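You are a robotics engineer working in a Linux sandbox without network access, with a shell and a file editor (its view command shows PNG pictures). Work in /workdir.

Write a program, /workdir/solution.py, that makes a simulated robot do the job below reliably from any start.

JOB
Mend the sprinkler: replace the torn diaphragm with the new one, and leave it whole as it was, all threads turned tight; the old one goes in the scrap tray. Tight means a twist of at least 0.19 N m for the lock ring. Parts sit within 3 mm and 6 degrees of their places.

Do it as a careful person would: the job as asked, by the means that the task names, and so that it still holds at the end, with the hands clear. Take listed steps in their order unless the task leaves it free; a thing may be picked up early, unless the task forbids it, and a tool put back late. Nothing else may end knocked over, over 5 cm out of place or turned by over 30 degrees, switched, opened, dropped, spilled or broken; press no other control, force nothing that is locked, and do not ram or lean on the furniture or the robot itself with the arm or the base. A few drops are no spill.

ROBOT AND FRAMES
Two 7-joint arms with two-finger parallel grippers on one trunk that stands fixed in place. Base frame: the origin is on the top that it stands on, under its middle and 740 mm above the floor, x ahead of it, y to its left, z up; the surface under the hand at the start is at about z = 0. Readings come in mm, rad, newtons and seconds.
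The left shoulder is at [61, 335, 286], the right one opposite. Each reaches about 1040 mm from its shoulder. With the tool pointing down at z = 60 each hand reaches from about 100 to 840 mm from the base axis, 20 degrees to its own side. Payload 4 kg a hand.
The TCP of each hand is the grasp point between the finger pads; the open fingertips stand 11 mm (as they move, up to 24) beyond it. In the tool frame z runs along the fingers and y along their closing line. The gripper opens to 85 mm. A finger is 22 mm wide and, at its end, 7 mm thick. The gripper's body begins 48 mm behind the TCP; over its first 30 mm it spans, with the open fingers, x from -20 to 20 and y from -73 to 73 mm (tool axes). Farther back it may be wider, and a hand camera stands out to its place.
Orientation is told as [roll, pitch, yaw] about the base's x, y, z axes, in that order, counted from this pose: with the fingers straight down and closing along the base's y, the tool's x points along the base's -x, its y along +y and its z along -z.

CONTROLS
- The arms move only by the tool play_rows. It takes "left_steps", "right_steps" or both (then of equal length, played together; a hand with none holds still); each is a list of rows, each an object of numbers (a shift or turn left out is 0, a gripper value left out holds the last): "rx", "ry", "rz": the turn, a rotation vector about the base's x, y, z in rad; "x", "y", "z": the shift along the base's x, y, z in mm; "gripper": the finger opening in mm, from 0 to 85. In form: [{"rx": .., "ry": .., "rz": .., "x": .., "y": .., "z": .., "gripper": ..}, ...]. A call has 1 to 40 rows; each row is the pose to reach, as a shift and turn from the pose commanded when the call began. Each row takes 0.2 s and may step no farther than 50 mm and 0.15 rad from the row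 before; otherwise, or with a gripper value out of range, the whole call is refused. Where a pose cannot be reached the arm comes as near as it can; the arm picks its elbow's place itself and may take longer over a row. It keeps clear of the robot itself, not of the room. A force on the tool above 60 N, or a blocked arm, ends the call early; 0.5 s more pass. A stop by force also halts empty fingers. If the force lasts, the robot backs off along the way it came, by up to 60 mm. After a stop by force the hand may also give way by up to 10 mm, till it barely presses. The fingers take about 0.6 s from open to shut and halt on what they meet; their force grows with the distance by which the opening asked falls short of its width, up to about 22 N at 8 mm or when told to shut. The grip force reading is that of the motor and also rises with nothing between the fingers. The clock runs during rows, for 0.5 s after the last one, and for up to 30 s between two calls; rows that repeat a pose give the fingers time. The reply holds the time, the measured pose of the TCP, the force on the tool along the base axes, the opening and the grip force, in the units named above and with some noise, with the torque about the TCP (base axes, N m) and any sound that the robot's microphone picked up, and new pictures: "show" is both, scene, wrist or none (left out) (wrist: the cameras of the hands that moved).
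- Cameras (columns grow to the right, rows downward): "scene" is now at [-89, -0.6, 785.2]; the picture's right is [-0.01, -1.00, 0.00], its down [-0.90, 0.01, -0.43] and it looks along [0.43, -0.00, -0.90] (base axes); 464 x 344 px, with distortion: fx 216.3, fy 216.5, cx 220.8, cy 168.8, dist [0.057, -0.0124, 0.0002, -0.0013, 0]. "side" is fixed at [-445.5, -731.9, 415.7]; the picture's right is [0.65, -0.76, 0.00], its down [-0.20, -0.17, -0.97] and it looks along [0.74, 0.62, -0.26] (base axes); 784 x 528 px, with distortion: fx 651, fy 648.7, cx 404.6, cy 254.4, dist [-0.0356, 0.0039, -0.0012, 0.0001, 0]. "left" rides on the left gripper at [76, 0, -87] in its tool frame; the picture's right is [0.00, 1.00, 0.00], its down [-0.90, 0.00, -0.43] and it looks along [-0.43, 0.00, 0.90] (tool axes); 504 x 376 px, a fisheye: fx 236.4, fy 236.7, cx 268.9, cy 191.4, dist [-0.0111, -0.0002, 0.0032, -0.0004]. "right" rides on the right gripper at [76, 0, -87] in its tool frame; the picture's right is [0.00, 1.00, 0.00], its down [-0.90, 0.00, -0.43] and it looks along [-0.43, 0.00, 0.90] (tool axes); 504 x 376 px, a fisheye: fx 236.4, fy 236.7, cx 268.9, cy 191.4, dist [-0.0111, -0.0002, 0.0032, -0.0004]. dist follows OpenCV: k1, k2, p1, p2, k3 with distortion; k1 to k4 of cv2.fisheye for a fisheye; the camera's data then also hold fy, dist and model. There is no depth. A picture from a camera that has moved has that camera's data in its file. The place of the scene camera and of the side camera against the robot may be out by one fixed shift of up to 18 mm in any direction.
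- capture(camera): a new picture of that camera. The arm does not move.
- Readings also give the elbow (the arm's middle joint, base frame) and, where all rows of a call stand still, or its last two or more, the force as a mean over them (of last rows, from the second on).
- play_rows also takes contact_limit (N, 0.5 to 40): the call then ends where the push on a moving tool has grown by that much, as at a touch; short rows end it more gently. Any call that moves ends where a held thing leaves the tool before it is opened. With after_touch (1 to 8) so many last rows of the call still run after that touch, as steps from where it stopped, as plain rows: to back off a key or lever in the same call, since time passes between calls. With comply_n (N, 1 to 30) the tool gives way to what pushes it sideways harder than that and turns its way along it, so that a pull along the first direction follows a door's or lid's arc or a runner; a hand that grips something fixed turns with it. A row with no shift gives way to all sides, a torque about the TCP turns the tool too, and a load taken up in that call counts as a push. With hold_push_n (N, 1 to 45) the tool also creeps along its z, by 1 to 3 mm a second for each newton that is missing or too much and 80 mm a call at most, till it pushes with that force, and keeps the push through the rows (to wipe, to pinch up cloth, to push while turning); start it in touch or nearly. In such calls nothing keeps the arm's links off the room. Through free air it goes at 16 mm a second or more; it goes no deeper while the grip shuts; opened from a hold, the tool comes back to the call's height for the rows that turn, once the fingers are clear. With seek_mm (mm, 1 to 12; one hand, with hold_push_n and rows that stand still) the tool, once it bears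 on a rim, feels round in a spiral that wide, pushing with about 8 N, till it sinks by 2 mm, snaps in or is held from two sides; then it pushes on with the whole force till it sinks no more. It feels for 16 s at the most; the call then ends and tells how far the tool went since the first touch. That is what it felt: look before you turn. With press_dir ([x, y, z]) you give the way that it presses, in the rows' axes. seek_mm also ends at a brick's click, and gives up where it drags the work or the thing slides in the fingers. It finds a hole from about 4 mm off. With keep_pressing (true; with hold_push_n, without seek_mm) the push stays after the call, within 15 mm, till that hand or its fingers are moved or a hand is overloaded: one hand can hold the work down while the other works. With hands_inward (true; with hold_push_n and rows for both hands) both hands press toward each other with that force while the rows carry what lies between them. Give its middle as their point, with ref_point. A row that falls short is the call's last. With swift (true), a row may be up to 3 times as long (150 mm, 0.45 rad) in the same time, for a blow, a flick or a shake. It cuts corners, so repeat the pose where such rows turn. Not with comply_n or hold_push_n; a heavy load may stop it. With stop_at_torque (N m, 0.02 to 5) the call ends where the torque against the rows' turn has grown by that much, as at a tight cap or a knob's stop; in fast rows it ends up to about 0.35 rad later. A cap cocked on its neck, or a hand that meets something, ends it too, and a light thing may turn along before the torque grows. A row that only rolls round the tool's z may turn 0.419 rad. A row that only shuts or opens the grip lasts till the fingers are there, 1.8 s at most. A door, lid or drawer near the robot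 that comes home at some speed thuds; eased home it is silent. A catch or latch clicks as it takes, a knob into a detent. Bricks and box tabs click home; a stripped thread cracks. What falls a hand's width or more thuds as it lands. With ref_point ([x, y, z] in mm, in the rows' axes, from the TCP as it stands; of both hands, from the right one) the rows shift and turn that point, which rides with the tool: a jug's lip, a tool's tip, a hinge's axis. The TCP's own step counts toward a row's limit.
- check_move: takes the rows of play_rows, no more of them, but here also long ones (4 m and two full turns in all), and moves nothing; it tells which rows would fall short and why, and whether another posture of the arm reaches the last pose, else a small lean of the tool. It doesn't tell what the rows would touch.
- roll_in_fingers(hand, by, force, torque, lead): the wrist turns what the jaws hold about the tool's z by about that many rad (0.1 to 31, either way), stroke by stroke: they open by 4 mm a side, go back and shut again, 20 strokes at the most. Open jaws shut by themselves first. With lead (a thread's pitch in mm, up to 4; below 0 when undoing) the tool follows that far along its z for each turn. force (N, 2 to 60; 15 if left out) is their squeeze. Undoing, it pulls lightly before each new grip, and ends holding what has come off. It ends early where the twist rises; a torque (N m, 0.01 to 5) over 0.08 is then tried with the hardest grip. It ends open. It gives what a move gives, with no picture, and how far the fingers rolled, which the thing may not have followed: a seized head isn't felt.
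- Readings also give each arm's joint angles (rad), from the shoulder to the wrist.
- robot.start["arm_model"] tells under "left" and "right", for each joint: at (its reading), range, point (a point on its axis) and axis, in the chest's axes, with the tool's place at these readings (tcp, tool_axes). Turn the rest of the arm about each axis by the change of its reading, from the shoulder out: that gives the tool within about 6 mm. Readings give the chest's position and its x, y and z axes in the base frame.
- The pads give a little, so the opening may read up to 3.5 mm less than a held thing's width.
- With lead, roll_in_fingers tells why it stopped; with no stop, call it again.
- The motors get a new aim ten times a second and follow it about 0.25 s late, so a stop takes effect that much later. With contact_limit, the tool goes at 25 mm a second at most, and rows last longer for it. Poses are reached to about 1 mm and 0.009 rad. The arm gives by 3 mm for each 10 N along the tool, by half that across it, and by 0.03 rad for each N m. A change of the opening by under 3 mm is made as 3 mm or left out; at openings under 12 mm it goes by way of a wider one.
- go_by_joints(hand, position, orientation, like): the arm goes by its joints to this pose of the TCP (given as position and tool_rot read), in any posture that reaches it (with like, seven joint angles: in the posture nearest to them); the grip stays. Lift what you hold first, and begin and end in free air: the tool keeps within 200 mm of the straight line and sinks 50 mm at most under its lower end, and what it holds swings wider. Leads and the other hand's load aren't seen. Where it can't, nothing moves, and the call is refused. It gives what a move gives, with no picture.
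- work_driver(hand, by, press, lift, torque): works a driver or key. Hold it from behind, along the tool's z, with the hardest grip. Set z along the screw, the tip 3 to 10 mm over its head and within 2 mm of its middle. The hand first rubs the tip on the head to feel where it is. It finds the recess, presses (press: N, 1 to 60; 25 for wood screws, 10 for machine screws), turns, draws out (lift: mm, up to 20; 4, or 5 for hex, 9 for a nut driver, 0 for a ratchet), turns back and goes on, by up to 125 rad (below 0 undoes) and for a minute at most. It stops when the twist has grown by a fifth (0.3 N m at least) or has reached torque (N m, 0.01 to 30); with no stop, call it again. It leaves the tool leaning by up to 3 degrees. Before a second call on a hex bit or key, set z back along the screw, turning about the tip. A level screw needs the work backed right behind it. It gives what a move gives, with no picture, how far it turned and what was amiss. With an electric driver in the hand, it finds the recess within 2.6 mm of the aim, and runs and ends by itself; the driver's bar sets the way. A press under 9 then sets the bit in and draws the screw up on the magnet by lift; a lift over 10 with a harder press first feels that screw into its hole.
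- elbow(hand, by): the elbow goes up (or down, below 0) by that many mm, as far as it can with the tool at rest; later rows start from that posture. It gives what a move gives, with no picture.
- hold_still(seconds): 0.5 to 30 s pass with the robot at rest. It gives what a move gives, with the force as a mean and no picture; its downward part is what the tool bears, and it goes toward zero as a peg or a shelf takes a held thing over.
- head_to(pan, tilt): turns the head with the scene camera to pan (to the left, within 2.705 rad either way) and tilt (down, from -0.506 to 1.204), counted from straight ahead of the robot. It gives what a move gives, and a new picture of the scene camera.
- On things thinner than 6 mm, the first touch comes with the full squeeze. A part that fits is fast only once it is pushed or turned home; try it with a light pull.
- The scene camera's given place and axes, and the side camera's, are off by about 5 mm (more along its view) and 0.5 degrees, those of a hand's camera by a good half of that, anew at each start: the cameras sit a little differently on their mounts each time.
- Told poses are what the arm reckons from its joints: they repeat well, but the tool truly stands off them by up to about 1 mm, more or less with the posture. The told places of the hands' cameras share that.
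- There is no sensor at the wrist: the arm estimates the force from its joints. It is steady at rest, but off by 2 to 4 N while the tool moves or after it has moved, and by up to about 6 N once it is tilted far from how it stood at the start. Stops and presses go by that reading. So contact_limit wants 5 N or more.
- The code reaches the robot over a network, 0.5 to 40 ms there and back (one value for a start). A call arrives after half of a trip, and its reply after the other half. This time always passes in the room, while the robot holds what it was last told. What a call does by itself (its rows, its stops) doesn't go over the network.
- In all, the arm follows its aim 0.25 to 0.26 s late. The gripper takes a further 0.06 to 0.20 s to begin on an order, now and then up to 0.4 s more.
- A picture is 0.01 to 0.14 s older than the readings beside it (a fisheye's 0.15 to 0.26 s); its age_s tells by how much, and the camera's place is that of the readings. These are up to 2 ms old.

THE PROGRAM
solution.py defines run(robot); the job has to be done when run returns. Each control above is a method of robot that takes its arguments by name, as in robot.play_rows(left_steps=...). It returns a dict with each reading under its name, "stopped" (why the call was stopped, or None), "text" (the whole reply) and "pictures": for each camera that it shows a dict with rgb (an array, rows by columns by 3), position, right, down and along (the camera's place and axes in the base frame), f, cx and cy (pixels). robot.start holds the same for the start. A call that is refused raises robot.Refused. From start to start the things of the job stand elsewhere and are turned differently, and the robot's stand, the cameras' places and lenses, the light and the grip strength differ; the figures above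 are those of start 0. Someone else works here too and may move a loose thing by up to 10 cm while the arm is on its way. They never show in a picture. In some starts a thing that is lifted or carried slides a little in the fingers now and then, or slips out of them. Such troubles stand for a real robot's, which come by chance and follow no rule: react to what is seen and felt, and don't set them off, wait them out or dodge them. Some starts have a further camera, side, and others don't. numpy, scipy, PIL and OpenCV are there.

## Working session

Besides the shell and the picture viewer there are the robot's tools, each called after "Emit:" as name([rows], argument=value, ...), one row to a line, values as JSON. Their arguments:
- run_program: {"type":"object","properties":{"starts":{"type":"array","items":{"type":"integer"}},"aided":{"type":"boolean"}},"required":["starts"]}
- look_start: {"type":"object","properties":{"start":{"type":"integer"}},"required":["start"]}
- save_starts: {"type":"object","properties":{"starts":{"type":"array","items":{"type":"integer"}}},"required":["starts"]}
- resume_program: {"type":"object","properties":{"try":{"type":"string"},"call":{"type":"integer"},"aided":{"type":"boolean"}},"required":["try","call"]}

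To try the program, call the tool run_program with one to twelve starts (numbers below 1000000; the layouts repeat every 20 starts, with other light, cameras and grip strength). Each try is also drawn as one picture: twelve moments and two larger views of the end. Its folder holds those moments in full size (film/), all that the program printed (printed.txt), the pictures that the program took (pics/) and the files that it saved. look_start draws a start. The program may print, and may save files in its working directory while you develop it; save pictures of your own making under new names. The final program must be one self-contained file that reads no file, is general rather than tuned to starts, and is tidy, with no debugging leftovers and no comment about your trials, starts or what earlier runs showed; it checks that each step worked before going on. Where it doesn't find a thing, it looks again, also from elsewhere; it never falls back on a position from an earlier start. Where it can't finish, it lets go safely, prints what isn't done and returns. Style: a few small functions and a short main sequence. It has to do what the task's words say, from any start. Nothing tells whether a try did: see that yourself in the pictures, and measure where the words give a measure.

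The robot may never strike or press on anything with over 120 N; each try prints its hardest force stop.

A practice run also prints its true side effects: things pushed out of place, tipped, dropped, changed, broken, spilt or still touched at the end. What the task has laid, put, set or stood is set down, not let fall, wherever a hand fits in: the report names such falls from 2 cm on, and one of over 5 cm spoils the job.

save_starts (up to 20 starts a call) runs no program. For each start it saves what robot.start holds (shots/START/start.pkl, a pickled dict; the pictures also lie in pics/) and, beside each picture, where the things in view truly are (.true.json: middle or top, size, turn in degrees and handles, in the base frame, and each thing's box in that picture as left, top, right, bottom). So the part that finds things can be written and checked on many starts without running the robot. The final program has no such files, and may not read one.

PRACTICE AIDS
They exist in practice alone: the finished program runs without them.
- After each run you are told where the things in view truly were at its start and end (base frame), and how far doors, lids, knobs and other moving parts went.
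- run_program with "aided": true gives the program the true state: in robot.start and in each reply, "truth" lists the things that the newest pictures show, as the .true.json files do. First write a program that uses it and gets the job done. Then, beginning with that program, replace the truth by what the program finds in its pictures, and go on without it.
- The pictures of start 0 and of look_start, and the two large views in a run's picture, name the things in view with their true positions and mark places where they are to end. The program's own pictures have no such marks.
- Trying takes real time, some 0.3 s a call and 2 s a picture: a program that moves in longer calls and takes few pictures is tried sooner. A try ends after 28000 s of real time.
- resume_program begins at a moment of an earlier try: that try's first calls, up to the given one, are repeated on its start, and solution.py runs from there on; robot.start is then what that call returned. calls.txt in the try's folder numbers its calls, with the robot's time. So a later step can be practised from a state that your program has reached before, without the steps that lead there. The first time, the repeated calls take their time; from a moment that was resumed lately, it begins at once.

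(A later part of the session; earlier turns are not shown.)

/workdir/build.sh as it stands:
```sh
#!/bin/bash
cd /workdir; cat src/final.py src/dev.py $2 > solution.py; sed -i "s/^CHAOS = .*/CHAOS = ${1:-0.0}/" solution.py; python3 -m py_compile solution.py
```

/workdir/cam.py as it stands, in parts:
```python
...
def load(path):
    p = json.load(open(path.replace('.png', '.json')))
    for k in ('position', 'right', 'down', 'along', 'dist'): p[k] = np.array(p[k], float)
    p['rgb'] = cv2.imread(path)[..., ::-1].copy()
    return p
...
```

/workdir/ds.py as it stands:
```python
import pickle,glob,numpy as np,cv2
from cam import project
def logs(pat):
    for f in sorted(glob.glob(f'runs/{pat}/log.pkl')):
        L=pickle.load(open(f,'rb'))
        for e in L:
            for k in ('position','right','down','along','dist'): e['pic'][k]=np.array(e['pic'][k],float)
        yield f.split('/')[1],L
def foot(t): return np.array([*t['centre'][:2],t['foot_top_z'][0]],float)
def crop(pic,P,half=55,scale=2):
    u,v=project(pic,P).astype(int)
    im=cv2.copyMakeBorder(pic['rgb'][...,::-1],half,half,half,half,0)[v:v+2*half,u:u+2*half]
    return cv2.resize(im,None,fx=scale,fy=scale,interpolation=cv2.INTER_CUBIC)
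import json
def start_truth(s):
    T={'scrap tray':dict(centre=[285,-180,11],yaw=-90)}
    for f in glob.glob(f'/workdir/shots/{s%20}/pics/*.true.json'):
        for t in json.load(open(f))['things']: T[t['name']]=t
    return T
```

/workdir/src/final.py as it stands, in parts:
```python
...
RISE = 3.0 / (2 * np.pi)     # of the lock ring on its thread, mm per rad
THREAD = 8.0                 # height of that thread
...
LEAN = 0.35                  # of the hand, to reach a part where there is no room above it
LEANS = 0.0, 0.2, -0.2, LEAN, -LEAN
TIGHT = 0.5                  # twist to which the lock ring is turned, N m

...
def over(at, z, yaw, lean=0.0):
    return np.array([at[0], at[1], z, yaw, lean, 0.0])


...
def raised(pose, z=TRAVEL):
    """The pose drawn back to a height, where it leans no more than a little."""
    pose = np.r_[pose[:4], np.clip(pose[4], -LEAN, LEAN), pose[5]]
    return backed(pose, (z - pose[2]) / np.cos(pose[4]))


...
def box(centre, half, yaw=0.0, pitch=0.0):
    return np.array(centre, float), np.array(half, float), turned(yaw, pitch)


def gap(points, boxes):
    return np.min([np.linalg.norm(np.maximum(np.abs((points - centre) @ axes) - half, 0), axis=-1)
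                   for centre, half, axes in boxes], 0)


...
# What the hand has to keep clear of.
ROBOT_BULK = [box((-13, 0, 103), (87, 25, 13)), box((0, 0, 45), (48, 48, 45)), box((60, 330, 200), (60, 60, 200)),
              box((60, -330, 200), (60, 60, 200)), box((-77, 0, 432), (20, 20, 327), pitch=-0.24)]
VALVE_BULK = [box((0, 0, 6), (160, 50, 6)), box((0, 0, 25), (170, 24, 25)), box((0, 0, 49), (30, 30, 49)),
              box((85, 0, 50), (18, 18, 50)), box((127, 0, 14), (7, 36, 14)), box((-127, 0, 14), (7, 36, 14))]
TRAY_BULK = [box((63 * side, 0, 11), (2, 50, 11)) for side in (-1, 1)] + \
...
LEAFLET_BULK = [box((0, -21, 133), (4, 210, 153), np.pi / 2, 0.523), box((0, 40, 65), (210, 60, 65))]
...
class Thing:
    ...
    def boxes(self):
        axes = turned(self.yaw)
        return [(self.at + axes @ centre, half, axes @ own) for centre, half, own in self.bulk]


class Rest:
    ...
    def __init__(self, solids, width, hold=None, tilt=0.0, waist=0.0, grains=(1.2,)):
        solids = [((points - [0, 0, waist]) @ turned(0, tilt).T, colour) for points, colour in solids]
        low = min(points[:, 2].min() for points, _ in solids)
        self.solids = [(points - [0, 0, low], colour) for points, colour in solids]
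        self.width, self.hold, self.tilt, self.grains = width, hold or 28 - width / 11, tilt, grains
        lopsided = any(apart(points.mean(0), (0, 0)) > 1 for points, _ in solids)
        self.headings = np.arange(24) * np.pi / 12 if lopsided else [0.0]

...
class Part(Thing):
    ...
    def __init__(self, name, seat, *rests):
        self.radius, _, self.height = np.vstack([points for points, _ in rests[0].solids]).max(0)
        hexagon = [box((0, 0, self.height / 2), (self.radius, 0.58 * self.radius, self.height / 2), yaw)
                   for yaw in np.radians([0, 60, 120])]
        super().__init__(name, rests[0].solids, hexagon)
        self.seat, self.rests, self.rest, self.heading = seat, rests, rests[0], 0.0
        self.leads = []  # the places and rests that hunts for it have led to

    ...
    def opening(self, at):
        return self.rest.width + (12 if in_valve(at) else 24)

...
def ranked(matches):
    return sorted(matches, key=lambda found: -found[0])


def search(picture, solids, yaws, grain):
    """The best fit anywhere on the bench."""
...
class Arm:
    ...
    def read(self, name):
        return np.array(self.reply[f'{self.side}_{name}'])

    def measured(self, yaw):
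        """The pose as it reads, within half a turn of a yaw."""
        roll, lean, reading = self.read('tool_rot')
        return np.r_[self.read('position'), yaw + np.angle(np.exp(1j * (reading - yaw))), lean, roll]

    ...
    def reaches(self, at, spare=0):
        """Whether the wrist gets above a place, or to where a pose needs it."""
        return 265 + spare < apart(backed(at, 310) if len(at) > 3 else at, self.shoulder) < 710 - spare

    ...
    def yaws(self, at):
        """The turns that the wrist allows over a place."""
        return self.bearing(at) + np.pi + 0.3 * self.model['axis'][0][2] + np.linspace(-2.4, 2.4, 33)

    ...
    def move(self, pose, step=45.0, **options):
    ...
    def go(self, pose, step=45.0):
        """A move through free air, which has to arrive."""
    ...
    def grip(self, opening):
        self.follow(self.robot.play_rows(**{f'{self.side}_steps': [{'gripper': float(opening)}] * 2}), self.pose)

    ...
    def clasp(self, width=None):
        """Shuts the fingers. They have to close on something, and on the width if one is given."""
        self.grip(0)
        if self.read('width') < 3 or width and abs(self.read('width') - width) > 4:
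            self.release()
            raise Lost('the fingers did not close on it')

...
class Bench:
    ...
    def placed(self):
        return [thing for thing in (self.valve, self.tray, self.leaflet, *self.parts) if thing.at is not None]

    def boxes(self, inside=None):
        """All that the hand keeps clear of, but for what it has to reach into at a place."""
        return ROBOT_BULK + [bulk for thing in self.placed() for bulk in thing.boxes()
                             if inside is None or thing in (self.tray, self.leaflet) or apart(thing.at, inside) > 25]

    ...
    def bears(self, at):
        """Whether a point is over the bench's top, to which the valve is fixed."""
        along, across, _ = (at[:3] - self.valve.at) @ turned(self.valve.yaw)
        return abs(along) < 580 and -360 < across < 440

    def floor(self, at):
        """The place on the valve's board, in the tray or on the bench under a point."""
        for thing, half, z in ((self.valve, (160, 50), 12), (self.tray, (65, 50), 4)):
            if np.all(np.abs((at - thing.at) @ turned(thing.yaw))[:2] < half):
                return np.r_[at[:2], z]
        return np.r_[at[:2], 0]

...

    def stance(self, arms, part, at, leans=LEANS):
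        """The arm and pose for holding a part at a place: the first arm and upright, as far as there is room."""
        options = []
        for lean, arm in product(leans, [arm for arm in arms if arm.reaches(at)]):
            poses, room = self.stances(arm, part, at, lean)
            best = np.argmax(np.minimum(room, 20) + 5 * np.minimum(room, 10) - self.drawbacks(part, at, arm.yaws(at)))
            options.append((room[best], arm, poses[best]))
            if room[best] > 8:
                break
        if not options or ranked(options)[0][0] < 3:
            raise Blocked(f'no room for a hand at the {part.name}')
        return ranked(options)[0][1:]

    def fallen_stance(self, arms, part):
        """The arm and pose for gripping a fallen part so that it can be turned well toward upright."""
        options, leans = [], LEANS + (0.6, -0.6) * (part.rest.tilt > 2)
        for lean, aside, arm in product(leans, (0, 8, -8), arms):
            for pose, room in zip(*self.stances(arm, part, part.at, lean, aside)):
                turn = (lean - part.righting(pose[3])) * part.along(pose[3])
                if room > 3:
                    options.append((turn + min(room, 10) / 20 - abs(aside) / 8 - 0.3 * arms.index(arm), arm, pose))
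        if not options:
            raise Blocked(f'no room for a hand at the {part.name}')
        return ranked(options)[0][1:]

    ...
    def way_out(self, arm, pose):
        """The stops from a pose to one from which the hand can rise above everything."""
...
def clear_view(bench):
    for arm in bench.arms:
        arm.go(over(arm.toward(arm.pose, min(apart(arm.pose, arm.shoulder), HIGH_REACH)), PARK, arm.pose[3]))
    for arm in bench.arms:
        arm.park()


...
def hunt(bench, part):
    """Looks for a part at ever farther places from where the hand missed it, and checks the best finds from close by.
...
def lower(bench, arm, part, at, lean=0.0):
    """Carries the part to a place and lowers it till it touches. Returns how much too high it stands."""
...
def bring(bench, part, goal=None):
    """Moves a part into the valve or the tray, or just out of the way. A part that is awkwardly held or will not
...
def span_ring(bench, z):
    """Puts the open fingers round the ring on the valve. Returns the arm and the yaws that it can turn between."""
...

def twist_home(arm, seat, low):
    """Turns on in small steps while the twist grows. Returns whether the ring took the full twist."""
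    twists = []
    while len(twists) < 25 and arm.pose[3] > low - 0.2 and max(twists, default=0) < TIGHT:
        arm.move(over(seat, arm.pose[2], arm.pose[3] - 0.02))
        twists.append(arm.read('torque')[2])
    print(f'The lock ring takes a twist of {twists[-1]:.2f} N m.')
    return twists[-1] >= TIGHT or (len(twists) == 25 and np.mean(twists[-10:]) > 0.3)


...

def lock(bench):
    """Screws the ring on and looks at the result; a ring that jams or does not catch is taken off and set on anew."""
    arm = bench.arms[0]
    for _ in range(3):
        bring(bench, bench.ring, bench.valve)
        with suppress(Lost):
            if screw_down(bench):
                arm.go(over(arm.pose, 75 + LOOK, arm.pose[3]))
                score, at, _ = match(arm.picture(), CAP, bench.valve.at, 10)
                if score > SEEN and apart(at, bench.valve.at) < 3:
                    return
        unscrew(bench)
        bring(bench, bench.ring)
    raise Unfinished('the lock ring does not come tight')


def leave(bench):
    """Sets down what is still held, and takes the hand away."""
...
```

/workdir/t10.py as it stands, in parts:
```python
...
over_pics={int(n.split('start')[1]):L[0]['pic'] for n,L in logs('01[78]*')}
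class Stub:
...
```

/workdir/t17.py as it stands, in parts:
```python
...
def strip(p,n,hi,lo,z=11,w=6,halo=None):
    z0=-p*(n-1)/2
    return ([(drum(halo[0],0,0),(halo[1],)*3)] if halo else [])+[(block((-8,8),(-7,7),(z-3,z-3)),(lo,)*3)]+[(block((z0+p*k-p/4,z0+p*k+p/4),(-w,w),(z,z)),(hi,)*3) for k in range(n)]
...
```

Emit:
resume_program(try="067_start283", call=288, aided=true)

```text
start 283: the program ran to its end; ended at 444 s after 18 calls; force stops 0; side effects: none; picture: runs/070_start283/film.png
truly, at the start (base frame, mm): diaphragm middle [230.0, 127.0, 11.0], turned 146.0 degrees; valve bonnet middle [420.0, 40.0, 80.0], turned 180.0 degrees; lock ring middle [420.0, 40.0, 60.0], turned 180.0 degrees; valve scrap top [220.0, -85.0, 4.0], turned 180.0 degrees; leaflet middle [538.0, -237.0, 133.0], turned 172.0 degrees; scrap tray middle [220.0, -85.0, 11.0], turned 180.0 degrees
truly, at the end (base frame, mm): diaphragm middle [420.0, 40.0, 69.0], turned -132.0 degrees; valve bonnet middle [420.0, 40.0, 80.0], turned 180.0 degrees; lock ring middle [420.0, 40.0, 67.0], turned 38.0 degrees; torn diaphragm middle [220.0, -87.0, 15.0], turned -177.0 degrees; valve scrap top [220.0, -85.0, 4.0], turned 180.0 degrees; scrap tray middle [220.0, -85.0, 11.0], turned 180.0 degrees; leaflet middle [538.0, -237.0, 133.0], turned 172.0 degrees
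start t 428.6 yaw -2.113 pos [420.4, 40.5, 79.4] w 58.8 F [2.3, 1.9, -0.2] T [-0.12, 0.33, 0.41] 
still t 429.6 yaw -2.113 pos [420.4, 40.5, 79.4] w 58.8 F [2.3, 1.8, -0.2] T [-0.1, 0.34, 0.41] 
still t 430.6 yaw -2.113 pos [420.4, 40.5, 79.4] w 58.8 F [2.3, 1.8, -0.2] T [-0.11, 0.34, 0.41] 
still t 431.6 yaw -2.113 pos [420.4, 40.5, 79.4] w 58.8 F [2.2, 1.9, -0.3] T [-0.11, 0.34, 0.4] 
open t 432.7 yaw -2.113 pos [420.4, 40.5, 79.4] w 72.0 F [2.2, 2.0, -0.2] T [-0.12, 0.34, 0.36] 
still t 433.7 yaw -2.113 pos [420.4, 40.5, 79.4] w 72.0 F [2.0, 1.9, -0.2] T [-0.11, 0.31, 0.37] 
still t 434.7 yaw -2.113 pos [420.4, 40.5, 79.4] w 72.0 F [2.2, 1.9, -0.3] T [-0.12, 0.34, 0.37] 
shut t 436.5 yaw -2.113 pos [420.4, 40.5, 79.5] w 58.8 F [2.1, 2.0, 0.1] T [-0.12, 0.34, 0.38] 
step t 437.2 yaw -2.136 pos [420.4, 40.5, 79.5] w 58.8 F [1.7, 2.1, 0.0] T [-0.19, 0.28, 0.41] 
step t 437.9 yaw -2.157 pos [420.4, 40.5, 79.5] w 58.8 F [1.5, 1.9, -0.2] T [-0.16, 0.21, 0.37] 
step t 438.7 yaw -2.175 pos [420.4, 40.5, 79.5] w 58.8 F [1.3, 1.9, -0.3] T [-0.11, 0.24, 0.35] 
step t 439.4 yaw -2.197 pos [420.4, 40.5, 79.5] w 58.8 F [1.3, 1.8, -0.3] T [-0.14, 0.28, 0.42] 
step t 440.1 yaw -2.215 pos [420.4, 40.5, 79.5] w 58.8 F [1.2, 1.3, 0.2] T [-0.07, 0.23, 0.44] 
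step t 440.8 yaw -2.238 pos [420.4, 40.5, 79.5] w 58.8 F [1.8, 1.2, 0.2] T [-0.18, 0.27, 0.47] 
step t 441.5 yaw -2.253 pos [420.4, 40.6, 79.5] w 58.8 F [1.3, 1.5, 0.2] T [-0.24, 0.2, 0.44] 
step t 442.2 yaw -2.274 pos [420.4, 40.6, 79.4] w 58.8 F [1.5, 1.8, 0.2] T [-0.21, 0.23, 0.41] 
open t 443.3 yaw -2.274 pos [420.3, 40.6, 79.4] w 72.0 F [1.3, 1.7, 0.0] T [-0.2, 0.23, 0.38] 
[('valve bonnet', [61.0, 98.0], 0), ('lock ring', [57.0, 77.0], 0)]
```

```bash
cd /workdir && cp src/final.py solution.py && cat > t56.py <<'P'
import glob,re,sys,numpy as np
rows=[]
for f in sorted(glob.glob(f'runs/{sys.argv[1]}*/trace.txt')):
    T=open(f).read().split('\n')
    for i,l in enumerate(T):
        w=l.split()
        if len(w)>2 and w[1]=='twist_home':
            j=i+1; seq=[];yaws=[]
            while j<len(T) and '= twist_home' not in T[j]:
                if 'Tz' in T[j]: seq.append(float(T[j].split()[-1])); yaws.append(float(re.search(r'yaw (\S+)',T[j]).group(1)))
                j+=1
            if j+1>=len(T) or 'Tz' not in T[j+1]: continue
            off=float(T[j+1].split()[-1]); ring=[re.search(r'rin\[\S+ \S+ (\d+)',x) for x in T[j:j+6]]; ring=[m.group(1) for m in ring if m]
            rows.append((f.split('/')[1],T[j].split()[-1],off,np.array(seq)-off,ring,'STOP' in T[i-1],T[i-1].split()[-1]))
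ok=[r for r in rows if r[1]=='True']
print(len(rows),len(ok),'true twist pct',np.percentile([r[3][-1] for r in ok],[0,2,10,50,90,100]).round(2),'offset pct',np.percentile([r[2] for r in rows],[0,2,10,50,90,98,100]).round(2))
print('steps',np.bincount([len(r[3]) for r in ok]))
np.set_printoptions(precision=2,suppress=True,linewidth=220)
for r in sorted(ok,key=lambda r:r[3][-1])[:14]: print(*r)
print()
for r in sorted(ok,key=lambda r:-len(r[3]))[:10]: print(*r)
print()
for r in rows:
    if r[1]!='True': print(r[0],r[2],len(r[3]),r[3][-3:],r[5:])
P
python3 t56.py '0[3-6]'
```

```text
131 120 true twist pct [0.31 0.35 0.45 0.67 0.97 1.28] offset pct [-0.31 -0.19 -0.11  0.02  0.12  0.19  0.23]
steps [ 0  4 44 31  8 13  5  2  2  3  0  3  1  2  0  0  1  0  1]
060_start266 True 0.19 [0.24 0.28 0.25 0.29 0.29 0.31] ['50'] True -0.03
053_start236 True 0.23 [0.1  0.17 0.32] ['50'] True -0.17
034_start120 True 0.22 [0.22 0.34] ['50'] True 0.01
047_start196 True 0.16 [0.15 0.37] ['50'] True -0.11
055_start243 True 0.13 [0.18 0.37] ['50'] True -0.19
039_start146 True 0.12 [-0.02  0.38] ['50'] True -0.18
047_start206 True 0.2 [0.04 0.26 0.39] ['50'] True -0.33
031_start66 True 0.08 [0.03 0.25 0.42] ['50'] True -0.24
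040_start162 True 0.08 [0.22 0.22 0.42] ['50'] True -0.1
040_start167 True 0.1 [0.32 0.43] ['50'] True -0.14
041_start179 True 0.12 [0.15 0.25 0.43] ['50'] True -0.19
031_start63 True 0.06 [0.17 0.3  0.3  0.36 0.34 0.35 0.33 0.38 0.45] ['50'] True -0.23
039_start171 True 0.06 [0.45] ['50'] True 0.09
050_start211 True 0.11 [0.16 0.19 0.19 0.09 0.11 0.27 0.24 0.28 0.26 0.24 0.2  0.24 0.17 0.19 0.18 0.24 0.25 0.45] ['50'] True -0.1

050_start211 True 0.11 [0.16 0.19 0.19 0.09 0.11 0.27 0.24 0.28 0.26 0.24 0.2  0.24 0.17 0.19 0.18 0.24 0.25 0.45] ['50'] True -0.1
055_start257 True 0.02 [0.06 0.14 0.22 0.22 0.27 0.31 0.28 0.28 0.28 0.34 0.33 0.37 0.36 0.36 0.3  0.74] ['50'] True -0.27
031_start83 True 0.08 [0.15 0.24 0.25 0.25 0.24 0.34 0.4  0.37 0.34 0.34 0.37 0.36 0.63] ['50'] True -0.22
041_start180 True -0.07 [0.2  0.22 0.16 0.44 0.34 0.39 0.37 0.5  0.36 0.44 0.47 0.19 0.6 ] ['50'] True -0.32
055_start240 True 0.02 [0.03 0.17 0.19 0.24 0.24 0.28 0.22 0.23 0.36 0.34 0.43 0.87] ['50'] True -0.44
035_start142 True -0.02 [0.33 0.38 0.42 0.43 0.33 0.37 0.37 0.34 0.44 0.49 0.67] ['50'] True -0.16
053_start223 True -0.11 [0.12 0.27 0.39 0.48 0.47 0.32 0.29 0.2  0.24 0.58 0.71] ['50'] True -0.42
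055_start259 True -0.03 [0.3  0.47 0.42 0.49 0.48 0.46 0.43 0.38 0.4  0.36 0.62] ['50'] True -0.23
031_start63 True 0.06 [0.17 0.3  0.3  0.36 0.34 0.35 0.33 0.38 0.45] ['50'] True -0.23
034_start132 True 0.07 [0.07 0.18 0.21 0.26 0.31 0.14 0.15 0.26 0.57] ['50'] True -0.37

034_start122 0.07 11 [0.02 0.07 0.04] (True, '0.19')
034_start128 -0.07 25 [ 0.   -0.03  0.04] (True, '-0.12')
034_start128 -0.02 25 [0.06 0.03 0.09] (True, '-0.05')
034_start128 0.03 25 [0.18 0.05 0.04] (True, '-0.07')
035_start142 -0.03 25 [0.05 0.13 0.03] (True, '0.02')
035_start157 -0.19 25 [0.07 0.07 0.04] (True, '-0.17')
039_start146 0.08 25 [ 0.   -0.08 -0.04] (True, '0.09')
040_start168 0.0 20 [0.1  0.   0.05] (True, '0.21')
047_start185 0.07 25 [-0.01 -0.03  0.05] (True, '0.22')
053_start238 0.16 25 [-0.02  0.01  0.03] (True, '0.28')
055_start247 -0.09 25 [0.15 0.09 0.04] (True, '0.19')
```

```bash
cd /workdir && for s in 285 286 287 288; do echo "== $s"; awk '{d=$2-p; if (d>6.9 && $4=="play_rows") printf "%s(+%.1f) ",$1,d; if($4=="capture") printf "[cap %s] ",$1; p=$2}' runs/067_start$s/calls.txt; echo; done
cat > solution.py <<'P'
def run(robot):
    s = robot.start
    print([l[:110] for l in s['text'].split('\n') if l.strip() and not l.startswith(('right_', 'chest', 'head', 'left_joint', 'left_elbow', 'left joints'))])
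    r = robot.capture(camera='left')
    print([(t['name'], t['centre'], t.get('tilt')) for t in r['truth'] if 'centre' in t and any(k in t['name'] for k in ('bonnet', 'spring', 'diaph'))])
P
```

```text
== 285
[cap 7] [cap 15] [cap 18] [cap 21] [cap 27] [cap 30] [cap 33] [cap 91] [cap 110] [cap 129] [cap 144] [cap 154] [cap 161] [cap 185] [cap 192] [cap 210] [cap 217] [cap 235] [cap 242] [cap 260] [cap 267] [cap 285] [cap 320] 
== 286
[cap 7] [cap 15] [cap 18] [cap 21] [cap 27] [cap 30] [cap 33] [cap 92] [cap 111] [cap 130] [cap 145] [cap 155] [cap 169] [cap 187] [cap 201] [cap 220] [cap 227] [cap 237] [cap 244] [cap 251] [cap 259] [cap 278] [cap 285] [cap 303] [cap 310] [cap 328] [cap 362] 
== 287
[cap 7] [cap 15] [cap 18] [cap 21] [cap 27] [cap 30] [cap 33] [cap 91] [cap 110] [cap 129] [cap 144] [cap 154] [cap 161] [cap 179] [cap 186] [cap 204] [cap 211] 226(+17.1) [cap 236] [cap 242] [cap 249] [cap 267] [cap 274] [cap 292] [cap 334] 
== 288
[cap 7] [cap 15] [cap 18] [cap 21] [cap 27] [cap 30] [cap 33] [cap 92] [cap 111] [cap 130] [cap 145] [cap 155] [cap 162] [cap 180] [cap 187] [cap 205] [cap 212] [cap 218] 219(+8.1) [cap 225] [cap 231] [cap 238] 253(+17.1) [cap 263] [cap 269] [cap 276] [cap 294] [cap 301] [cap 319] [cap 355] 
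```

Emit:
resume_program(try="067_start287", call=225, aided=true)

```text
start 287: the program ran to its end; ended at 356 s after 1 calls; force stops 0; side effects: valve bonnet is still touched; picture: runs/071_start287/film.png
truly, at the start (base frame, mm): diaphragm middle [108.0, -150.0, 11.0], turned 24.0 degrees; valve bonnet middle [160.0, 70.0, 80.0], turned -90.0 degrees; lock ring middle [160.0, 70.0, 60.0], turned -90.0 degrees; valve scrap top [245.0, -157.0, 4.0], turned 92.0 degrees; leaflet middle [477.0, 46.0, 133.0], turned -101.0 degrees; scrap tray middle [245.0, -157.0, 11.0], turned 92.0 degrees
truly, at the end (base frame, mm): diaphragm middle [160.0, 70.0, 69.0], turned 108.0 degrees; valve bonnet middle [160.0, 70.0, 79.0], turned -91.0 degrees; lock ring middle [300.0, 80.0, 10.0], turned -148.0 degrees; torn diaphragm middle [245.0, -157.0, 15.0], turned -90.0 degrees; valve scrap top [245.0, -157.0, 4.0], turned 92.0 degrees; scrap tray middle [245.0, -157.0, 11.0], turned 92.0 degrees; leaflet middle [477.0, 46.0, 133.0], turned -101.0 degrees
['time: 356.2', 'left_position: [160.3, 69.6, 100.3]', 'left_tool_rot: [0.0, 0.003, 1.639]', 'left_contact_force: [-0.1, 0.7, -0.4]', 'left_torque: [-0.16, 0.11, 0.12]', 'left_width: 35.6', 'left_gripper_force: 24.8', 'stopped in row 12 (left hand): the force on the tool changed by as much as was asked; the commanded pose now l']
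[('diaphragm', [160.0, 70.0, 69.0], 0), ('valve bonnet', [160.0, 70.0, 79.0], 0), ('torn diaphragm', [245.0, -157.0, 15.0], 0)]
```

Emit:
resume_program(try="067_start288", call=252, aided=true)

```text
start 288: the program ran to its end; ended at 403 s after 1 calls; force stops 0; side effects: valve bonnet is still touched; picture: runs/072_start288/film.png
truly, at the start (base frame, mm): diaphragm middle [375.0, -18.0, 11.0], turned 102.0 degrees; valve bonnet middle [260.0, 70.0, 80.0], turned -90.0 degrees; lock ring middle [260.0, 70.0, 60.0], turned -90.0 degrees; valve scrap top [385.0, -130.0, 4.0], turned -90.0 degrees; leaflet middle [594.0, 126.0, 133.0], turned -95.0 degrees; scrap tray middle [385.0, -130.0, 11.0], turned -90.0 degrees
truly, at the end (base frame, mm): diaphragm middle [260.0, 70.0, 69.0], turned 171.0 degrees; valve bonnet middle [260.0, 70.0, 80.0], turned -85.0 degrees; lock ring middle [399.0, 99.0, 10.0], turned -139.0 degrees; torn diaphragm middle [387.0, -131.0, 15.0], turned -58.0 degrees; valve scrap top [385.0, -130.0, 4.0], turned -90.0 degrees; scrap tray middle [385.0, -130.0, 11.0], turned -90.0 degrees; leaflet middle [594.0, 126.0, 133.0], turned -95.0 degrees
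['time: 403.3', 'left_position: [260.7, 70.5, 101.4]', 'left_tool_rot: [-0.002, 0.0, 1.929]', 'left_contact_force: [0.4, -0.4, 1.0]', 'left_torque: [0.01, 0.12, -0.11]', 'left_width: 34.8', 'left_gripper_force: 28.0', 'stopped in row 12 (left hand): the force on the tool changed by as much as was asked; the commanded pose now l']
[('diaphragm', [260.0, 70.0, 69.0], 0), ('valve bonnet', [260.0, 70.0, 80.0], 1), ('torn diaphragm', [387.0, -131.0, 15.0], 0)]
```

```bash
cd /workdir && python3 - <<'P'
s=open('src/final.py').read()
def rep(a,b):
    global s
    assert s.count(a)==1,(a,s.count(a)); s=s.replace(a,b)
rep("""def gap(points, boxes):""","""def column(x, y, radius, height):
    return [box((x, y, height / 2), (radius, 0.58 * radius, height / 2), yaw) for yaw in np.radians([0, 60, 120])]


def gap(points, boxes):""")
rep("""ROBOT_BULK = [box((-13, 0, 103), (87, 25, 13)), box((0, 0, 45), (48, 48, 45)), box((60, 330, 200), (60, 60, 200)),
              box((60, -330, 200), (60, 60, 200)), box((-77, 0, 432), (20, 20, 327), pitch=-0.24)]
""","""ROBOT_BULK = [*column(0, 0, 48, 90), box((-13, 0, 103), (87, 25, 13)), box((-77, 0, 432), (20, 20, 327), pitch=-0.24),
              *column(60, 330, 48, 220), box((60, 330, 310), (60, 60, 90)),
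              *column(60, -330, 48, 220), box((60, -330, 310), (60, 60, 90))]
""")
rep("""        hexagon = [box((0, 0, self.height / 2), (self.radius, 0.58 * self.radius, self.height / 2), yaw)
                   for yaw in np.radians([0, 60, 120])]
        super().__init__(name, rests[0].solids, hexagon)
""","""        super().__init__(name, rests[0].solids, column(0, 0, self.radius, self.height))
""")
a=s.index("def twist_home"); b=s.index("def lock(bench)")
s=s[:a]+'''def twist_home(arm, ring, low, zero):
    """Turns on in small steps till the ring resists, and lets go. Returns the twist that the ring took.

    The reading's zero wanders as the arm moves, so what counts is how far it falls when the fingers open.
    """
    for _ in range(25):
        arm.move(over(arm.pose, arm.pose[2], arm.pose[3] - 0.02))
        held = arm.read('torque')[2]
        if held > zero + 1.3 * TIGHT or arm.pose[3] < low - 0.2:
            break
    arm.grip(ring.opening(ring.at))
    return held - arm.read('torque')[2]


def screw_down(bench):
    """Turns the ring stroke by stroke. Returns whether it came tight at the end of its thread."""
    ring, seat = bench.ring, bench.seat(bench.ring)
    top, wound, twist = seat[2] + ring.rest.hold, 0.0, 0.0
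    arm, low, high = span_ring(bench, top)
    while twist < TIGHT and wound * RISE < 1.6 * THREAD:
        arm.go(over(seat, arm.pose[2], high))
        zero = arm.read('torque')[2]
        arm.clasp(ring.rest.width)
        z = top - min(THREAD, (wound + high - low) * RISE)
        if arm.move(over(seat, z, low), stop_at_torque=0.42) or wound * RISE > THREAD:
            twist = twist_home(arm, ring, low, zero)
        else:
            arm.grip(ring.opening(seat))
        wound += high - arm.pose[3]
    print(f'The lock ring took a twist of {twist:.2f} N m after {wound / (2 * np.pi):.1f} turns.')
    return twist > 0.6 * TIGHT and wound * RISE > 0.85 * THREAD


'''+s[b:]
rep("TIGHT = 0.5                  # twist","TIGHT = 0.45                 # twist")
open('src/final.py','w').write(s)
P
sed -i 's/arm.move(over(arm.pose, arm.pose\[2\], arm.pose\[3\] - 0.02))/arm.move(over(ring.at, arm.pose[2], arm.pose[3] - 0.02))/' src/final.py
awk 'length>120' src/final.py; sed -n 40,70p t10.py; cat t51.py | head -50
```

```text
for st in map(int,sys.argv[1:] or range(20)):
    r=Stub(); r.start=pickle.load(open(f'shots/{st}/start.pkl','rb')); T=start_truth(st); b=Bench(r); out=[]; t0=time.time()
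    for th,n in ((b.valve,'lock ring'),(b.tray,'scrap tray'),(b.leaflet,'leaflet'),(b.new,'diaphragm')):
        th.at=np.r_[T[n]['centre'][:2],0.]; th.yaw=np.radians(T[n]['yaw']) if th is not b.new else 0
    b.overview=over_pics.get(st) or dict(over_pics[0],rgb=np.zeros((344,464,3),np.uint8))
    try:
        clear_view(b)
        b.arms.sort(key=lambda arm: [not arm.reaches(thing.at) for thing in b.placed() if thing is not b.leaflet])
        arm,seat=b.arms[0],b.seat(b.ring); b.yaw=arm.yaws(seat).mean(); b.yaw=b.stance([arm],b.ring,seat,[0.])[1][3]
        out.append('%s %s'%(arm.side,np.array(b.swing(arm,b.ring,seat,b.yaw))-b.yaw))
        for p in b.parts[:-1]: p.at=b.seat(p)
        for a in ((b.ring,),(b.bonnet,),(b.spring,),(b.torn,b.tray),(b.new,b.valve),(b.spring,b.valve),(b.bonnet,b.valve),(b.ring,b.valve)):
            bring(b,*a)
            if a[0] is b.torn and os.environ.get('TIP'): tipmap(b); break
        b.withdraw()
    except Unfinished as e: out.append('FAIL %s'%e)
    print(st,*out,'%.0fs'%(time.time()-t0))
# real landing places: present planner against wider options
import t30
from t30 import *
D=pickle.load(open('falls.pkl','rb'))
def fall(d):
    st=int(d['run'].split('start')[1])%20
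    r=Stub(); r.start=pickle.load(open(f'shots/{st}/start.pkl','rb')); T=start_truth(st); b=Bench(r); t30.out=[]
    for th,n in ((b.valve,'lock ring'),(b.tray,'scrap tray'),(b.leaflet,'leaflet')):
        th.at=np.r_[T[n]['centre'][:2],0.]; th.yaw=np.radians(T[n]['yaw'])
    for p in b.parts: p.at=d['parts'][p.name]
    b.overview=dict(over_pics[0],rgb=np.zeros((344,464,3),np.uint8)); clear_view(b)
    p=[p for p in b.parts if p.name.split()[0]==d['part']][0]; t=d['t']
    p.at=b.floor(np.array(t['centre'])); tilt=np.radians(t['tilt']); p.rest=min(p.rests,key=lambda r:abs(r.tilt-tilt)); p.heading=0.
    return b,p
def room(b,p,leans,extra=24,asides=(0,8,-8)):
    p.opening=lambda at:p.rest.width+extra; best=(0,)
    for l in leans:
        for x in (asides if p.fallen else (0,)):
            for arm in b.arms:
                P,R=b.stances(arm,p,p.at,l,x); best=max(best,(R.max(),l,x,arm.side,P[R.argmax()][3]))
                if best[0]>10: return best
    return best
def show(r): return '%.0f'%r[0]+('(l%.2f a%d %s y%.1f)'%(r[1],r[2],r[3][0],r[4]) if r[0] else '')
if __name__=='__main__':
  for k,d in enumerate(D):
    if k%2!=int(sys.argv[1]) or d['t']['centre'][2]>50 or d['t']['centre'][2]<0 and d['t']['tilt']<170: continue
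    b,p=fall(d); base=LEANS+(.6,-.6)*(p.rest.tilt>2)
    r0=room(b,p,base)
    if r0[0]>6: continue
    rel=(p.at-b.valve.at)@turned(b.valve.yaw); g=lambda B:gap(p.at[None]+[0,0,7],B)[0]
    wide=LEANS+(.5,-.5,.65,-.65,.8,-.8,.95,-.95)
    print(k,d['run'],d['cause'],p.name[:6],d['t']['tilt'],p.at.astype(int),'rel',rel[:2].astype(int),'dleaf %.0f drob %.0f dtray %.0f'%(g(b.leaflet.boxes()),g(ROBOT_BULK),g(b.tray.boxes())),
      '| now',show(r0),'wide',show(room(b,p,wide)),'all',show(room(b,p,wide,14,(0,6,-6,11,-11))),flush=True)
```

```bash
cd /workdir && cat > t57.py <<'P'
# share of places within 10 cm of each part's resting place at which the planner has no grip
import sys,pickle,time,numpy as np
src=open('t10.py').read().split("for st in map(int")[0].replace("src/final.py",sys.argv[1]); exec(src)
TRUE=[box((0,0,45),(48,28,45),y) for y in np.radians([0,60,120])]+[box((60,s,100),(47,27,100),y) for s in (330,-330) for y in np.radians([0,60,120])]
rng=np.random.default_rng(0); tot=np.zeros(2); bad=[]
for st in map(int,sys.argv[2:]):
    r=Stub(); r.start=pickle.load(open(f'shots/{st}/start.pkl','rb')); T=start_truth(st); b=Bench(r); out=[]
    for th,n in ((b.valve,'lock ring'),(b.tray,'scrap tray'),(b.leaflet,'leaflet'),(b.new,'diaphragm')):
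        th.at=np.r_[T[n]['centre'][:2],0.]; th.yaw=np.radians(T[n]['yaw']) if th is not b.new else 0
    b.overview=over_pics.get(st) or dict(over_pics[0],rgb=np.zeros((344,464,3),np.uint8)); clear_view(b)
    b.arms.sort(key=lambda arm: [not arm.reaches(thing.at) for thing in b.placed() if thing is not b.leaflet])
    arm,seat=b.arms[0],b.seat(b.ring); b.yaw=arm.yaws(seat).mean(); b.yaw=b.stance([arm],b.ring,seat,[0.])[1][3]
    for p in b.parts[:-1]: p.at=b.seat(p)
    for a in ((b.ring,),(b.bonnet,),(b.spring,),(b.torn,b.tray)): bring(b,*a)
    line=[]
    for p in (b.new,b.spring,b.bonnet,b.ring):
        home=p.at; n=k=0; p.at=None; others=[x for t in b.placed() for x in t.boxes()]+TRUE
        for a in np.arange(16)*np.pi/8:
          for d in (55,90):
            at=home+d*np.array([np.cos(a+d),np.sin(a+d),0])
            if gap(at[None]+[0,0,5],others)[0]<p.radius+10 or b.floor(at)[2] or not b.bears(at): continue
            p.at=at; n+=1
            try:
                ar,pose=b.stance(b.arms,p,at); b.way_out(ar,raised(pose))
            except Blocked as e:
                k+=1; g=lambda B:gap(at[None]+[0,0,5],B)[0]-p.radius
                bad.append('%d %s %s leaf %.0f valve %.0f robot %.0f tray %.0f %s'%(st,p.name[:6],at[:2].astype(int),g(b.leaflet.boxes()),g(b.valve.boxes()),g(TRUE),g(b.tray.boxes()),str(e)[:7]))
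        p.at=b.seat(p); tot+=[k,n]; line.append('%s%s %d/%d'%(p.name[:3],home[:2].astype(int),k,n))
    print(st,*line,flush=True)
print('blocked',tot); print('\n'.join(bad))
P
(timeout 570 python3 t57.py src/final_v7.py $(seq 0 19) > o57a.txt 2>&1 &) ; timeout 570 python3 t57.py src/final.py $(seq 0 19) > o57b.txt 2>&1; sleep 5; grep -B21 blocked o57a.txt | tail -21; cat o57b.txt | cut -c1-130
```

```text
0 new[ 126 -205] 4/13 spr[ 200 -220] 2/17 bon[  40 -120] 0/17 loc[ 420 -160] 0/16
1 new[ 171 -133] 0/30 spr[380  40] 0/8 bon[400 240] 0/20 loc[400 120] 0/22
2 new[  45 -194] 4/25 spr[ 180 -220] 2/19 bon[280 -60] 0/0 loc[280  20] 1/10
3 new[230 127] 0/18 spr[460 -60] 0/11 bon[320 160] 0/15 loc[420 180] 0/25
4 new[110 -22] 0/21 spr[400 200] 1/14 bon[400  20] 0/8 loc[380 120] 0/12
5 new[200 -81] 0/18 spr[200   0] 0/23 bon[440 200] 0/14 loc[440  80] 0/18
6 new[155 -85] 0/14 spr[280 260] 2/12 bon[260  60] 0/1 loc[280 160] 0/8
7 new[ 108 -150] 1/19 spr[320 180] 0/24 bon[280 -20] 0/3 loc[300  80] 0/15
8 new[375 -18] 0/6 spr[160 -20] 2/21 bon[380 200] 0/13 loc[400 100] 0/18
9 new[130 -79] 0/20 spr[ 220 -140] 0/28 bon[420 200] 0/8 loc[180   0] 1/24
10 new[ 200 -131] 0/21 spr[160 -20] 2/21 bon[380 160] 0/10 loc[400  60] 0/16
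11 new[  94 -198] 3/27 spr[280  20] 0/12 bon[280 220] 0/11 loc[300 120] 0/17
12 new[ 96 -23] 0/6 spr[300  80] 2/9 bon[ 100 -120] 0/20 loc[ 200 -240] 1/18
13 new[305  40] 0/2 spr[380  40] 1/13 bon[340 -60] 0/17 loc[360 120] 0/16
14 new[402 147] 0/13 spr[160 -20] 2/24 bon[400 260] 0/21 loc[380  60] 0/10
15 new[ 158 -123] 0/29 spr[160 -20] 2/24 bon[380 200] 0/4 loc[380 100] 0/7
16 new[  39 -170] 1/20 spr[260 100] 0/13 bon[220 -60] 0/3 loc[240  20] 0/16
17 new[311 225] 0/8 spr[380 200] 3/17 bon[100 160] 2/20 loc[340 120] 0/8
18 new[  -5 -208] 4/18 spr[   0 -140] 2/22 bon[ 460 -180] 0/21 loc[ 360 -220] 0/17
19 new[ 134 -149] 0/16 spr[ 220 -160] 0/12 bon[320  20] 0/6 loc[ 200 -240] 1/27
blocked [  46. 1240.]
0 new[ 126 -205] 0/13 spr[ 200 -220] 0/17 bon[  40 -120] 0/17 loc[ 420 -160] 0/16
1 new[ 171 -133] 0/30 spr[380  40] 0/8 bon[400 240] 0/20 loc[400 120] 0/22
2 new[  45 -194] 0/25 spr[ 180 -220] 1/19 bon[280 -60] 0/0 loc[280  20] 1/10
3 new[230 127] 0/18 spr[460 -60] 0/11 bon[320 160] 0/15 loc[420 180] 0/25
4 new[110 -22] 0/21 spr[400 200] 1/14 bon[400  20] 0/8 loc[380 120] 0/12
5 new[200 -81] 0/18 spr[200   0] 0/23 bon[440 180] 0/14 loc[440  60] 0/17
6 new[155 -85] 0/14 spr[280 260] 2/12 bon[260  60] 0/1 loc[280 160] 0/8
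7 new[ 108 -150] 0/19 spr[320 180] 0/24 bon[280 -20] 0/3 loc[300  80] 0/15
8 new[375 -18] 0/6 spr[160 -20] 2/21 bon[380 200] 0/13 loc[400 100] 0/18
9 new[130 -79] 0/20 spr[ 220 -140] 0/28 bon[420 200] 0/8 loc[180   0] 1/24
10 new[ 200 -131] 0/21 spr[160 -20] 2/21 bon[380 160] 0/10 loc[400  60] 0/16
11 new[  94 -198] 0/27 spr[280  20] 0/12 bon[280 220] 0/11 loc[300 120] 0/17
12 new[ 96 -23] 0/6 spr[300  80] 2/9 bon[ 100 -120] 0/20 loc[ 200 -240] 0/18
13 new[305  40] 0/2 spr[380  40] 1/13 bon[340 -60] 0/17 loc[360 120] 0/16
14 new[402 147] 0/13 spr[160 -20] 2/24 bon[400 260] 0/21 loc[380  60] 0/10
15 new[ 158 -123] 0/29 spr[160 -20] 2/24 bon[380 200] 0/4 loc[380 100] 0/7
16 new[  39 -170] 0/20 spr[260 100] 0/13 bon[220 -60] 0/3 loc[240  20] 0/16
17 new[311 225] 0/8 spr[380 200] 3/17 bon[100 160] 1/20 loc[340 120] 0/8
18 new[  -5 -208] 0/17 spr[ 460 -180] 1/27 bon[   0 -120] 0/15 loc[ 360 -220] 0/17
19 new[ 134 -149] 0/16 spr[ 220 -160] 0/12 bon[320  20] 0/6 loc[ 200 -240] 0/27
blocked [  22. 1237.]
2 spring [ 121 -288] leaf 259 valve 129 robot 10 tray 112 no room
2 lock r [251 -65] leaf 71 valve 12 robot 177 tray 20 no room
4 spring [489 206] leaf 14 valve 170 robot 385 tray 266 no room
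6 spring [308 345] leaf 32 valve 108 robot 191 tray 350 no room
6 spring [273 349] leaf 67 valve 84 robot 157 tray 355 no room
8 spring [74  8] leaf 396 valve 125 robot 17 tray 261 no room
8 spring [ 70 -26] leaf 398 valve 130 robot 12 tray 258 no room
9 lock r [90 -6] leaf 314 valve 140 robot 13 tray 271 no room
10 spring [74  8] leaf 398 valve 125 robot 17 tray 261 no room
10 spring [ 70 -26] leaf 404 valve 130 robot 12 tray 258 no room
12 spring [385  51] leaf 20 valve 115 robot 328 tray 157 no room
12 spring [389  86] leaf 20 valve 120 robot 337 tray 192 no room
13 spring [469  46] leaf 10 valve 200 robot 412 tray 213 no room
14 spring [74  8] leaf 417 valve 125 robot 17 tray 251 no room
14 spring [ 70 -26] leaf 425 valve 130 robot 12 tray 255 no room
15 spring [74  8] leaf 363 valve 125 robot 17 tray 251 no room
15 spring [ 70 -26] leaf 369 valve 130 robot 12 tray 255 no room
17 spring [465 171] leaf 21 valve 195 robot 372 tray 149 no room
17 spring [469 206] leaf 22 valve 200 robot 365 tray 181 no room
17 spring [460 240] leaf 11 valve 190 robot 349 tray 209 no room
17 bonnet [ 93 249] leaf 309 valve 44 robot 17 tray 266 no room
18 spring [ 374 -151] leaf 13 valve 205 robot 297 tray 81 no room
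```

```bash
cd /workdir && python3 - <<'P'
s=open('src/final.py').read()
a=s.replace("product(leans, [arm for arm in arms if arm.reaches(at)])","product(leans, arms)")
assert a!=s
open('src/ta.py','w').write(a)
b=a.replace("def stance(self, arms, part, at, leans=LEANS):","def stance(self, arms, part, at, leans=LEANS + (0.6, -0.6)):")
assert a!=b
open('src/tb.py','w').write(b)
P
L="2 4 6 8 9 12 13 17 18"
(timeout 570 python3 t57.py src/ta.py $L > o57a.txt 2>&1 &) ; timeout 570 python3 t57.py src/tb.py $L > o57b.txt 2>&1; sleep 3; grep -A30 blocked o57a.txt; grep -A30 blocked o57b.txt
python3 - <<'P'
import pickle,numpy as np
from ds import start_truth
exec(open('src/final.py').read())
D=pickle.load(open('falls.pkl','rb'))
from collections import Counter
print(Counter(d['cause'] for d in D))
for d in D:
    if d['t']['tilt']<3 and 'DROP' not in str(d['cause']) and d['t']['centre'][2]<30 and 'mov' in str(d['cause']).lower():
        T=start_truth(int(d['run'].split('start')[1])%20); at=np.array(d['t']['centre'])*[1,1,0]+[0,0,5]
        g=lambda n,B:gap(at[None],Thing('',[],B,np.r_[T[n]['centre'][:2],0.],np.radians(T[n]['yaw'])).boxes())[0]
        print(d['part'],'leaf %.0f valve %.0f tray %.0f robot %.0f'%(g('leaflet',LEAFLET_BULK),g('lock ring',VALVE_BULK),g('scrap tray',TRAY_BULK),gap(at[None],ROBOT_BULK)[0]),end=' | ')
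P
```

```text
blocked [ 14. 512.]
2 spring [ 121 -288] leaf 259 valve 129 robot 10 tray 112 no room
2 lock r [251 -65] leaf 71 valve 12 robot 177 tray 20 no room
4 spring [489 206] leaf 14 valve 170 robot 385 tray 266 no room
8 spring [74  8] leaf 396 valve 125 robot 17 tray 261 no room
8 spring [ 70 -26] leaf 398 valve 130 robot 12 tray 258 no room
9 lock r [90 -6] leaf 314 valve 140 robot 13 tray 271 no room
12 spring [385  51] leaf 20 valve 115 robot 328 tray 157 no room
12 spring [389  86] leaf 20 valve 120 robot 337 tray 192 no room
13 spring [469  46] leaf 10 valve 200 robot 412 tray 213 no room
17 spring [465 171] leaf 21 valve 195 robot 372 tray 149 no room
17 spring [469 206] leaf 22 valve 200 robot 365 tray 181 no room
17 spring [460 240] leaf 11 valve 190 robot 349 tray 209 no room
17 bonnet [ 93 249] leaf 309 valve 44 robot 17 tray 266 no room
18 spring [ 374 -151] leaf 13 valve 205 robot 297 tray 81 no room
blocked [  8. 512.]
2 lock r [251 -65] leaf 71 valve 12 robot 177 tray 20 no room
4 spring [489 206] leaf 14 valve 170 robot 385 tray 266 no room
12 spring [385  51] leaf 20 valve 115 robot 328 tray 157 no room
12 spring [389  86] leaf 20 valve 120 robot 337 tray 192 no room
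13 spring [469  46] leaf 10 valve 200 robot 412 tray 213 no room
17 spring [465 171] leaf 21 valve 195 robot 372 tray 149 no room
17 spring [469 206] leaf 22 valve 200 robot 365 tray 181 no room
17 spring [460 240] leaf 11 valve 190 robot 349 tray 209 no room
Counter({'chaos': 63, 'real': 12})
```

```bash
cd /workdir && python3 - <<'P'
s=open('src/final.py').read()
def rep(a,b):
    global s
    assert s.count(a)==1,(a,s.count(a)); s=s.replace(a,b)
rep("product(leans, [arm for arm in arms if arm.reaches(at)])","product(leans, arms)")
rep("LEANS = 0.0, 0.2, -0.2, LEAN, -LEAN\n","LEANS = 0.0, 0.2, -0.2, LEAN, -LEAN, 0.6, -0.6\n")
rep("        options, leans = [], LEANS + (0.6, -0.6) * (part.rest.tilt > 2)\n","        options, leans = [], LEANS if part.rest.tilt > 2 else LEANS[:-2]\n")
rep("        if not options or ranked(options)[0][0] < 3:","        if ranked(options)[0][0] < 3:")
open('src/final.py','w').write(s)
P
cat > mkres2.py <<'P'
# extra that rebuilds the bench from given places and runs a body: mkres2.make(layout, side, parts, body)
import pickle,base64,zlib,os,numpy as np
from ds import start_truth
def make(over_run,layout,side,first,parts,body,squint=None,yaw=3.14):
    T=start_truth(layout); s0=pickle.load(open(f'shots/{layout}/start.pkl','rb')); L=pickle.load(open(f'runs/{over_run}/log2.pkl','rb'))
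    things=[(np.r_[T[k]['centre'][:2],0.],np.radians(T[k]['yaw'])) for k in ('lock ring','scrap tray','leaflet')]
    S=dict(model=s0['arm_model'],things=things,parts=parts,side=side,first=first,over=L[0]['pic'],squint=np.zeros(3) if squint is None else squint,yaw=yaw)
    open('src/x.py','w').write('''
import base64,zlib
_S=pickle.loads(zlib.decompress(base64.b64decode(%r)))
def _run(robot):
    robot.start=dict(robot.hold_still(seconds=0.5),arm_model=_S['model']); b=Bench(robot)
    for t,v in zip((b.valve,b.tray,b.leaflet),_S['things']): t.at,t.yaw=v
    for p in b.parts: p.at=None if _S['parts'][p.name] is None else np.array(_S['parts'][p.name],float)
    b.overview=dict(_S['over'],rgb=cv2.imdecode(_S['over']['rgb'],1)); b.arms.sort(key=lambda a:a.side!=_S['first'])
    arm=b.busy=[a for a in b.arms if a.side==_S['side']][0]; arm.pose=arm.measured(_S['yaw']); arm.squint=_S['squint']
    b.yaw=b.arms[0].yaws(b.valve.at).mean(); b.yaw=b.stance(b.arms[:1],b.ring,b.seat(b.ring),[0.])[1][3]
    try:
%s
    except Unfinished as x: print('FAILED',x)
'''%(base64.b64encode(zlib.compress(pickle.dumps(S))),'\n'.join('        '+l for l in body.strip().split('\n'))))
    os.system('./build.sh 0.0 src/x.py')
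P
ls -d runs/05[0-5]_start2[0246]0; cat runs/067_start280/pics/235_left.json; python3 - <<'P'
import mkres2,glob
run=sorted(glob.glob('runs/05[0-5]_start2[0246]0'))[0].split('/')[1]
mkres2.make(run,0,'left','left',{'lock ring':[420,-160,0],'bonnet':[41,-120,0],'spring':None,'torn diaphragm':[288,-180,4],'new diaphragm':[160,20,58]},
"""hunt(b,b.spring); bring(b,b.spring,b.valve); print('spring',b.spring.at)
bring(b,b.bonnet,b.valve); lock(b); leave(b)""",yaw=2.0)
P
```

```text
runs/050_start220
runs/055_start240
{"position": [264.5, -324.4, 251.3], "right": [-0.5556, -0.8314, -0.0006], "down": [-0.7516, 0.5019, 0.4279], "along": [-0.3555, 0.2382, -0.9039], "f": 236.4, "cx": 268.9, "cy": 191.4, "fy": 236.7, "dist": [-0.0111, -0.0002, 0.0032, -0.0004], "model": "fisheye", "age_s": 0.184}
```

Emit:
resume_program(try="067_start280", call=200, aided=true)

```text
start 280: the program ran to its end; ended at 2117 s after 851 calls; force stops 0; side effects: none; picture: runs/073_start280/film.png
truly, at the start (base frame, mm): diaphragm middle [126.0, -205.0, 11.0], turned 53.0 degrees; valve bonnet middle [160.0, 20.0, 80.0], turned -90.0 degrees; lock ring middle [160.0, 20.0, 60.0], turned -90.0 degrees; valve scrap top [285.0, -180.0, 4.0], turned -90.0 degrees; leaflet middle [399.0, 142.0, 133.0], turned -101.0 degrees; scrap tray middle [285.0, -180.0, 11.0], turned -90.0 degrees
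truly, at the end (base frame, mm): diaphragm middle [160.0, 21.0, 69.0], turned 145.0 degrees; valve spring middle [161.0, 21.0, 81.0], turned -139.0 degrees; valve bonnet middle [41.0, -120.0, 19.0], turned -84.0 degrees; lock ring middle [420.0, -160.0, 10.0], turned -143.0 degrees; torn diaphragm middle [288.0, -180.0, 15.0], turned -110.0 degrees; valve scrap top [285.0, -181.0, 4.0], turned -90.0 degrees; scrap tray middle [285.0, -181.0, 11.0], turned -90.0 degrees
Looking for the new diaphragm: it is not seen at its place.
Taking the new diaphragm afresh: the hand stops too high with it.
Looking for the spring: it is not seen at its place.
Looking for the spring: it is not seen at its place.
Looking for the spring: it is not seen at its place.
Looking for the spring: it is not seen at its place.
FAILED the spring is nowhere to be seen and reached
```

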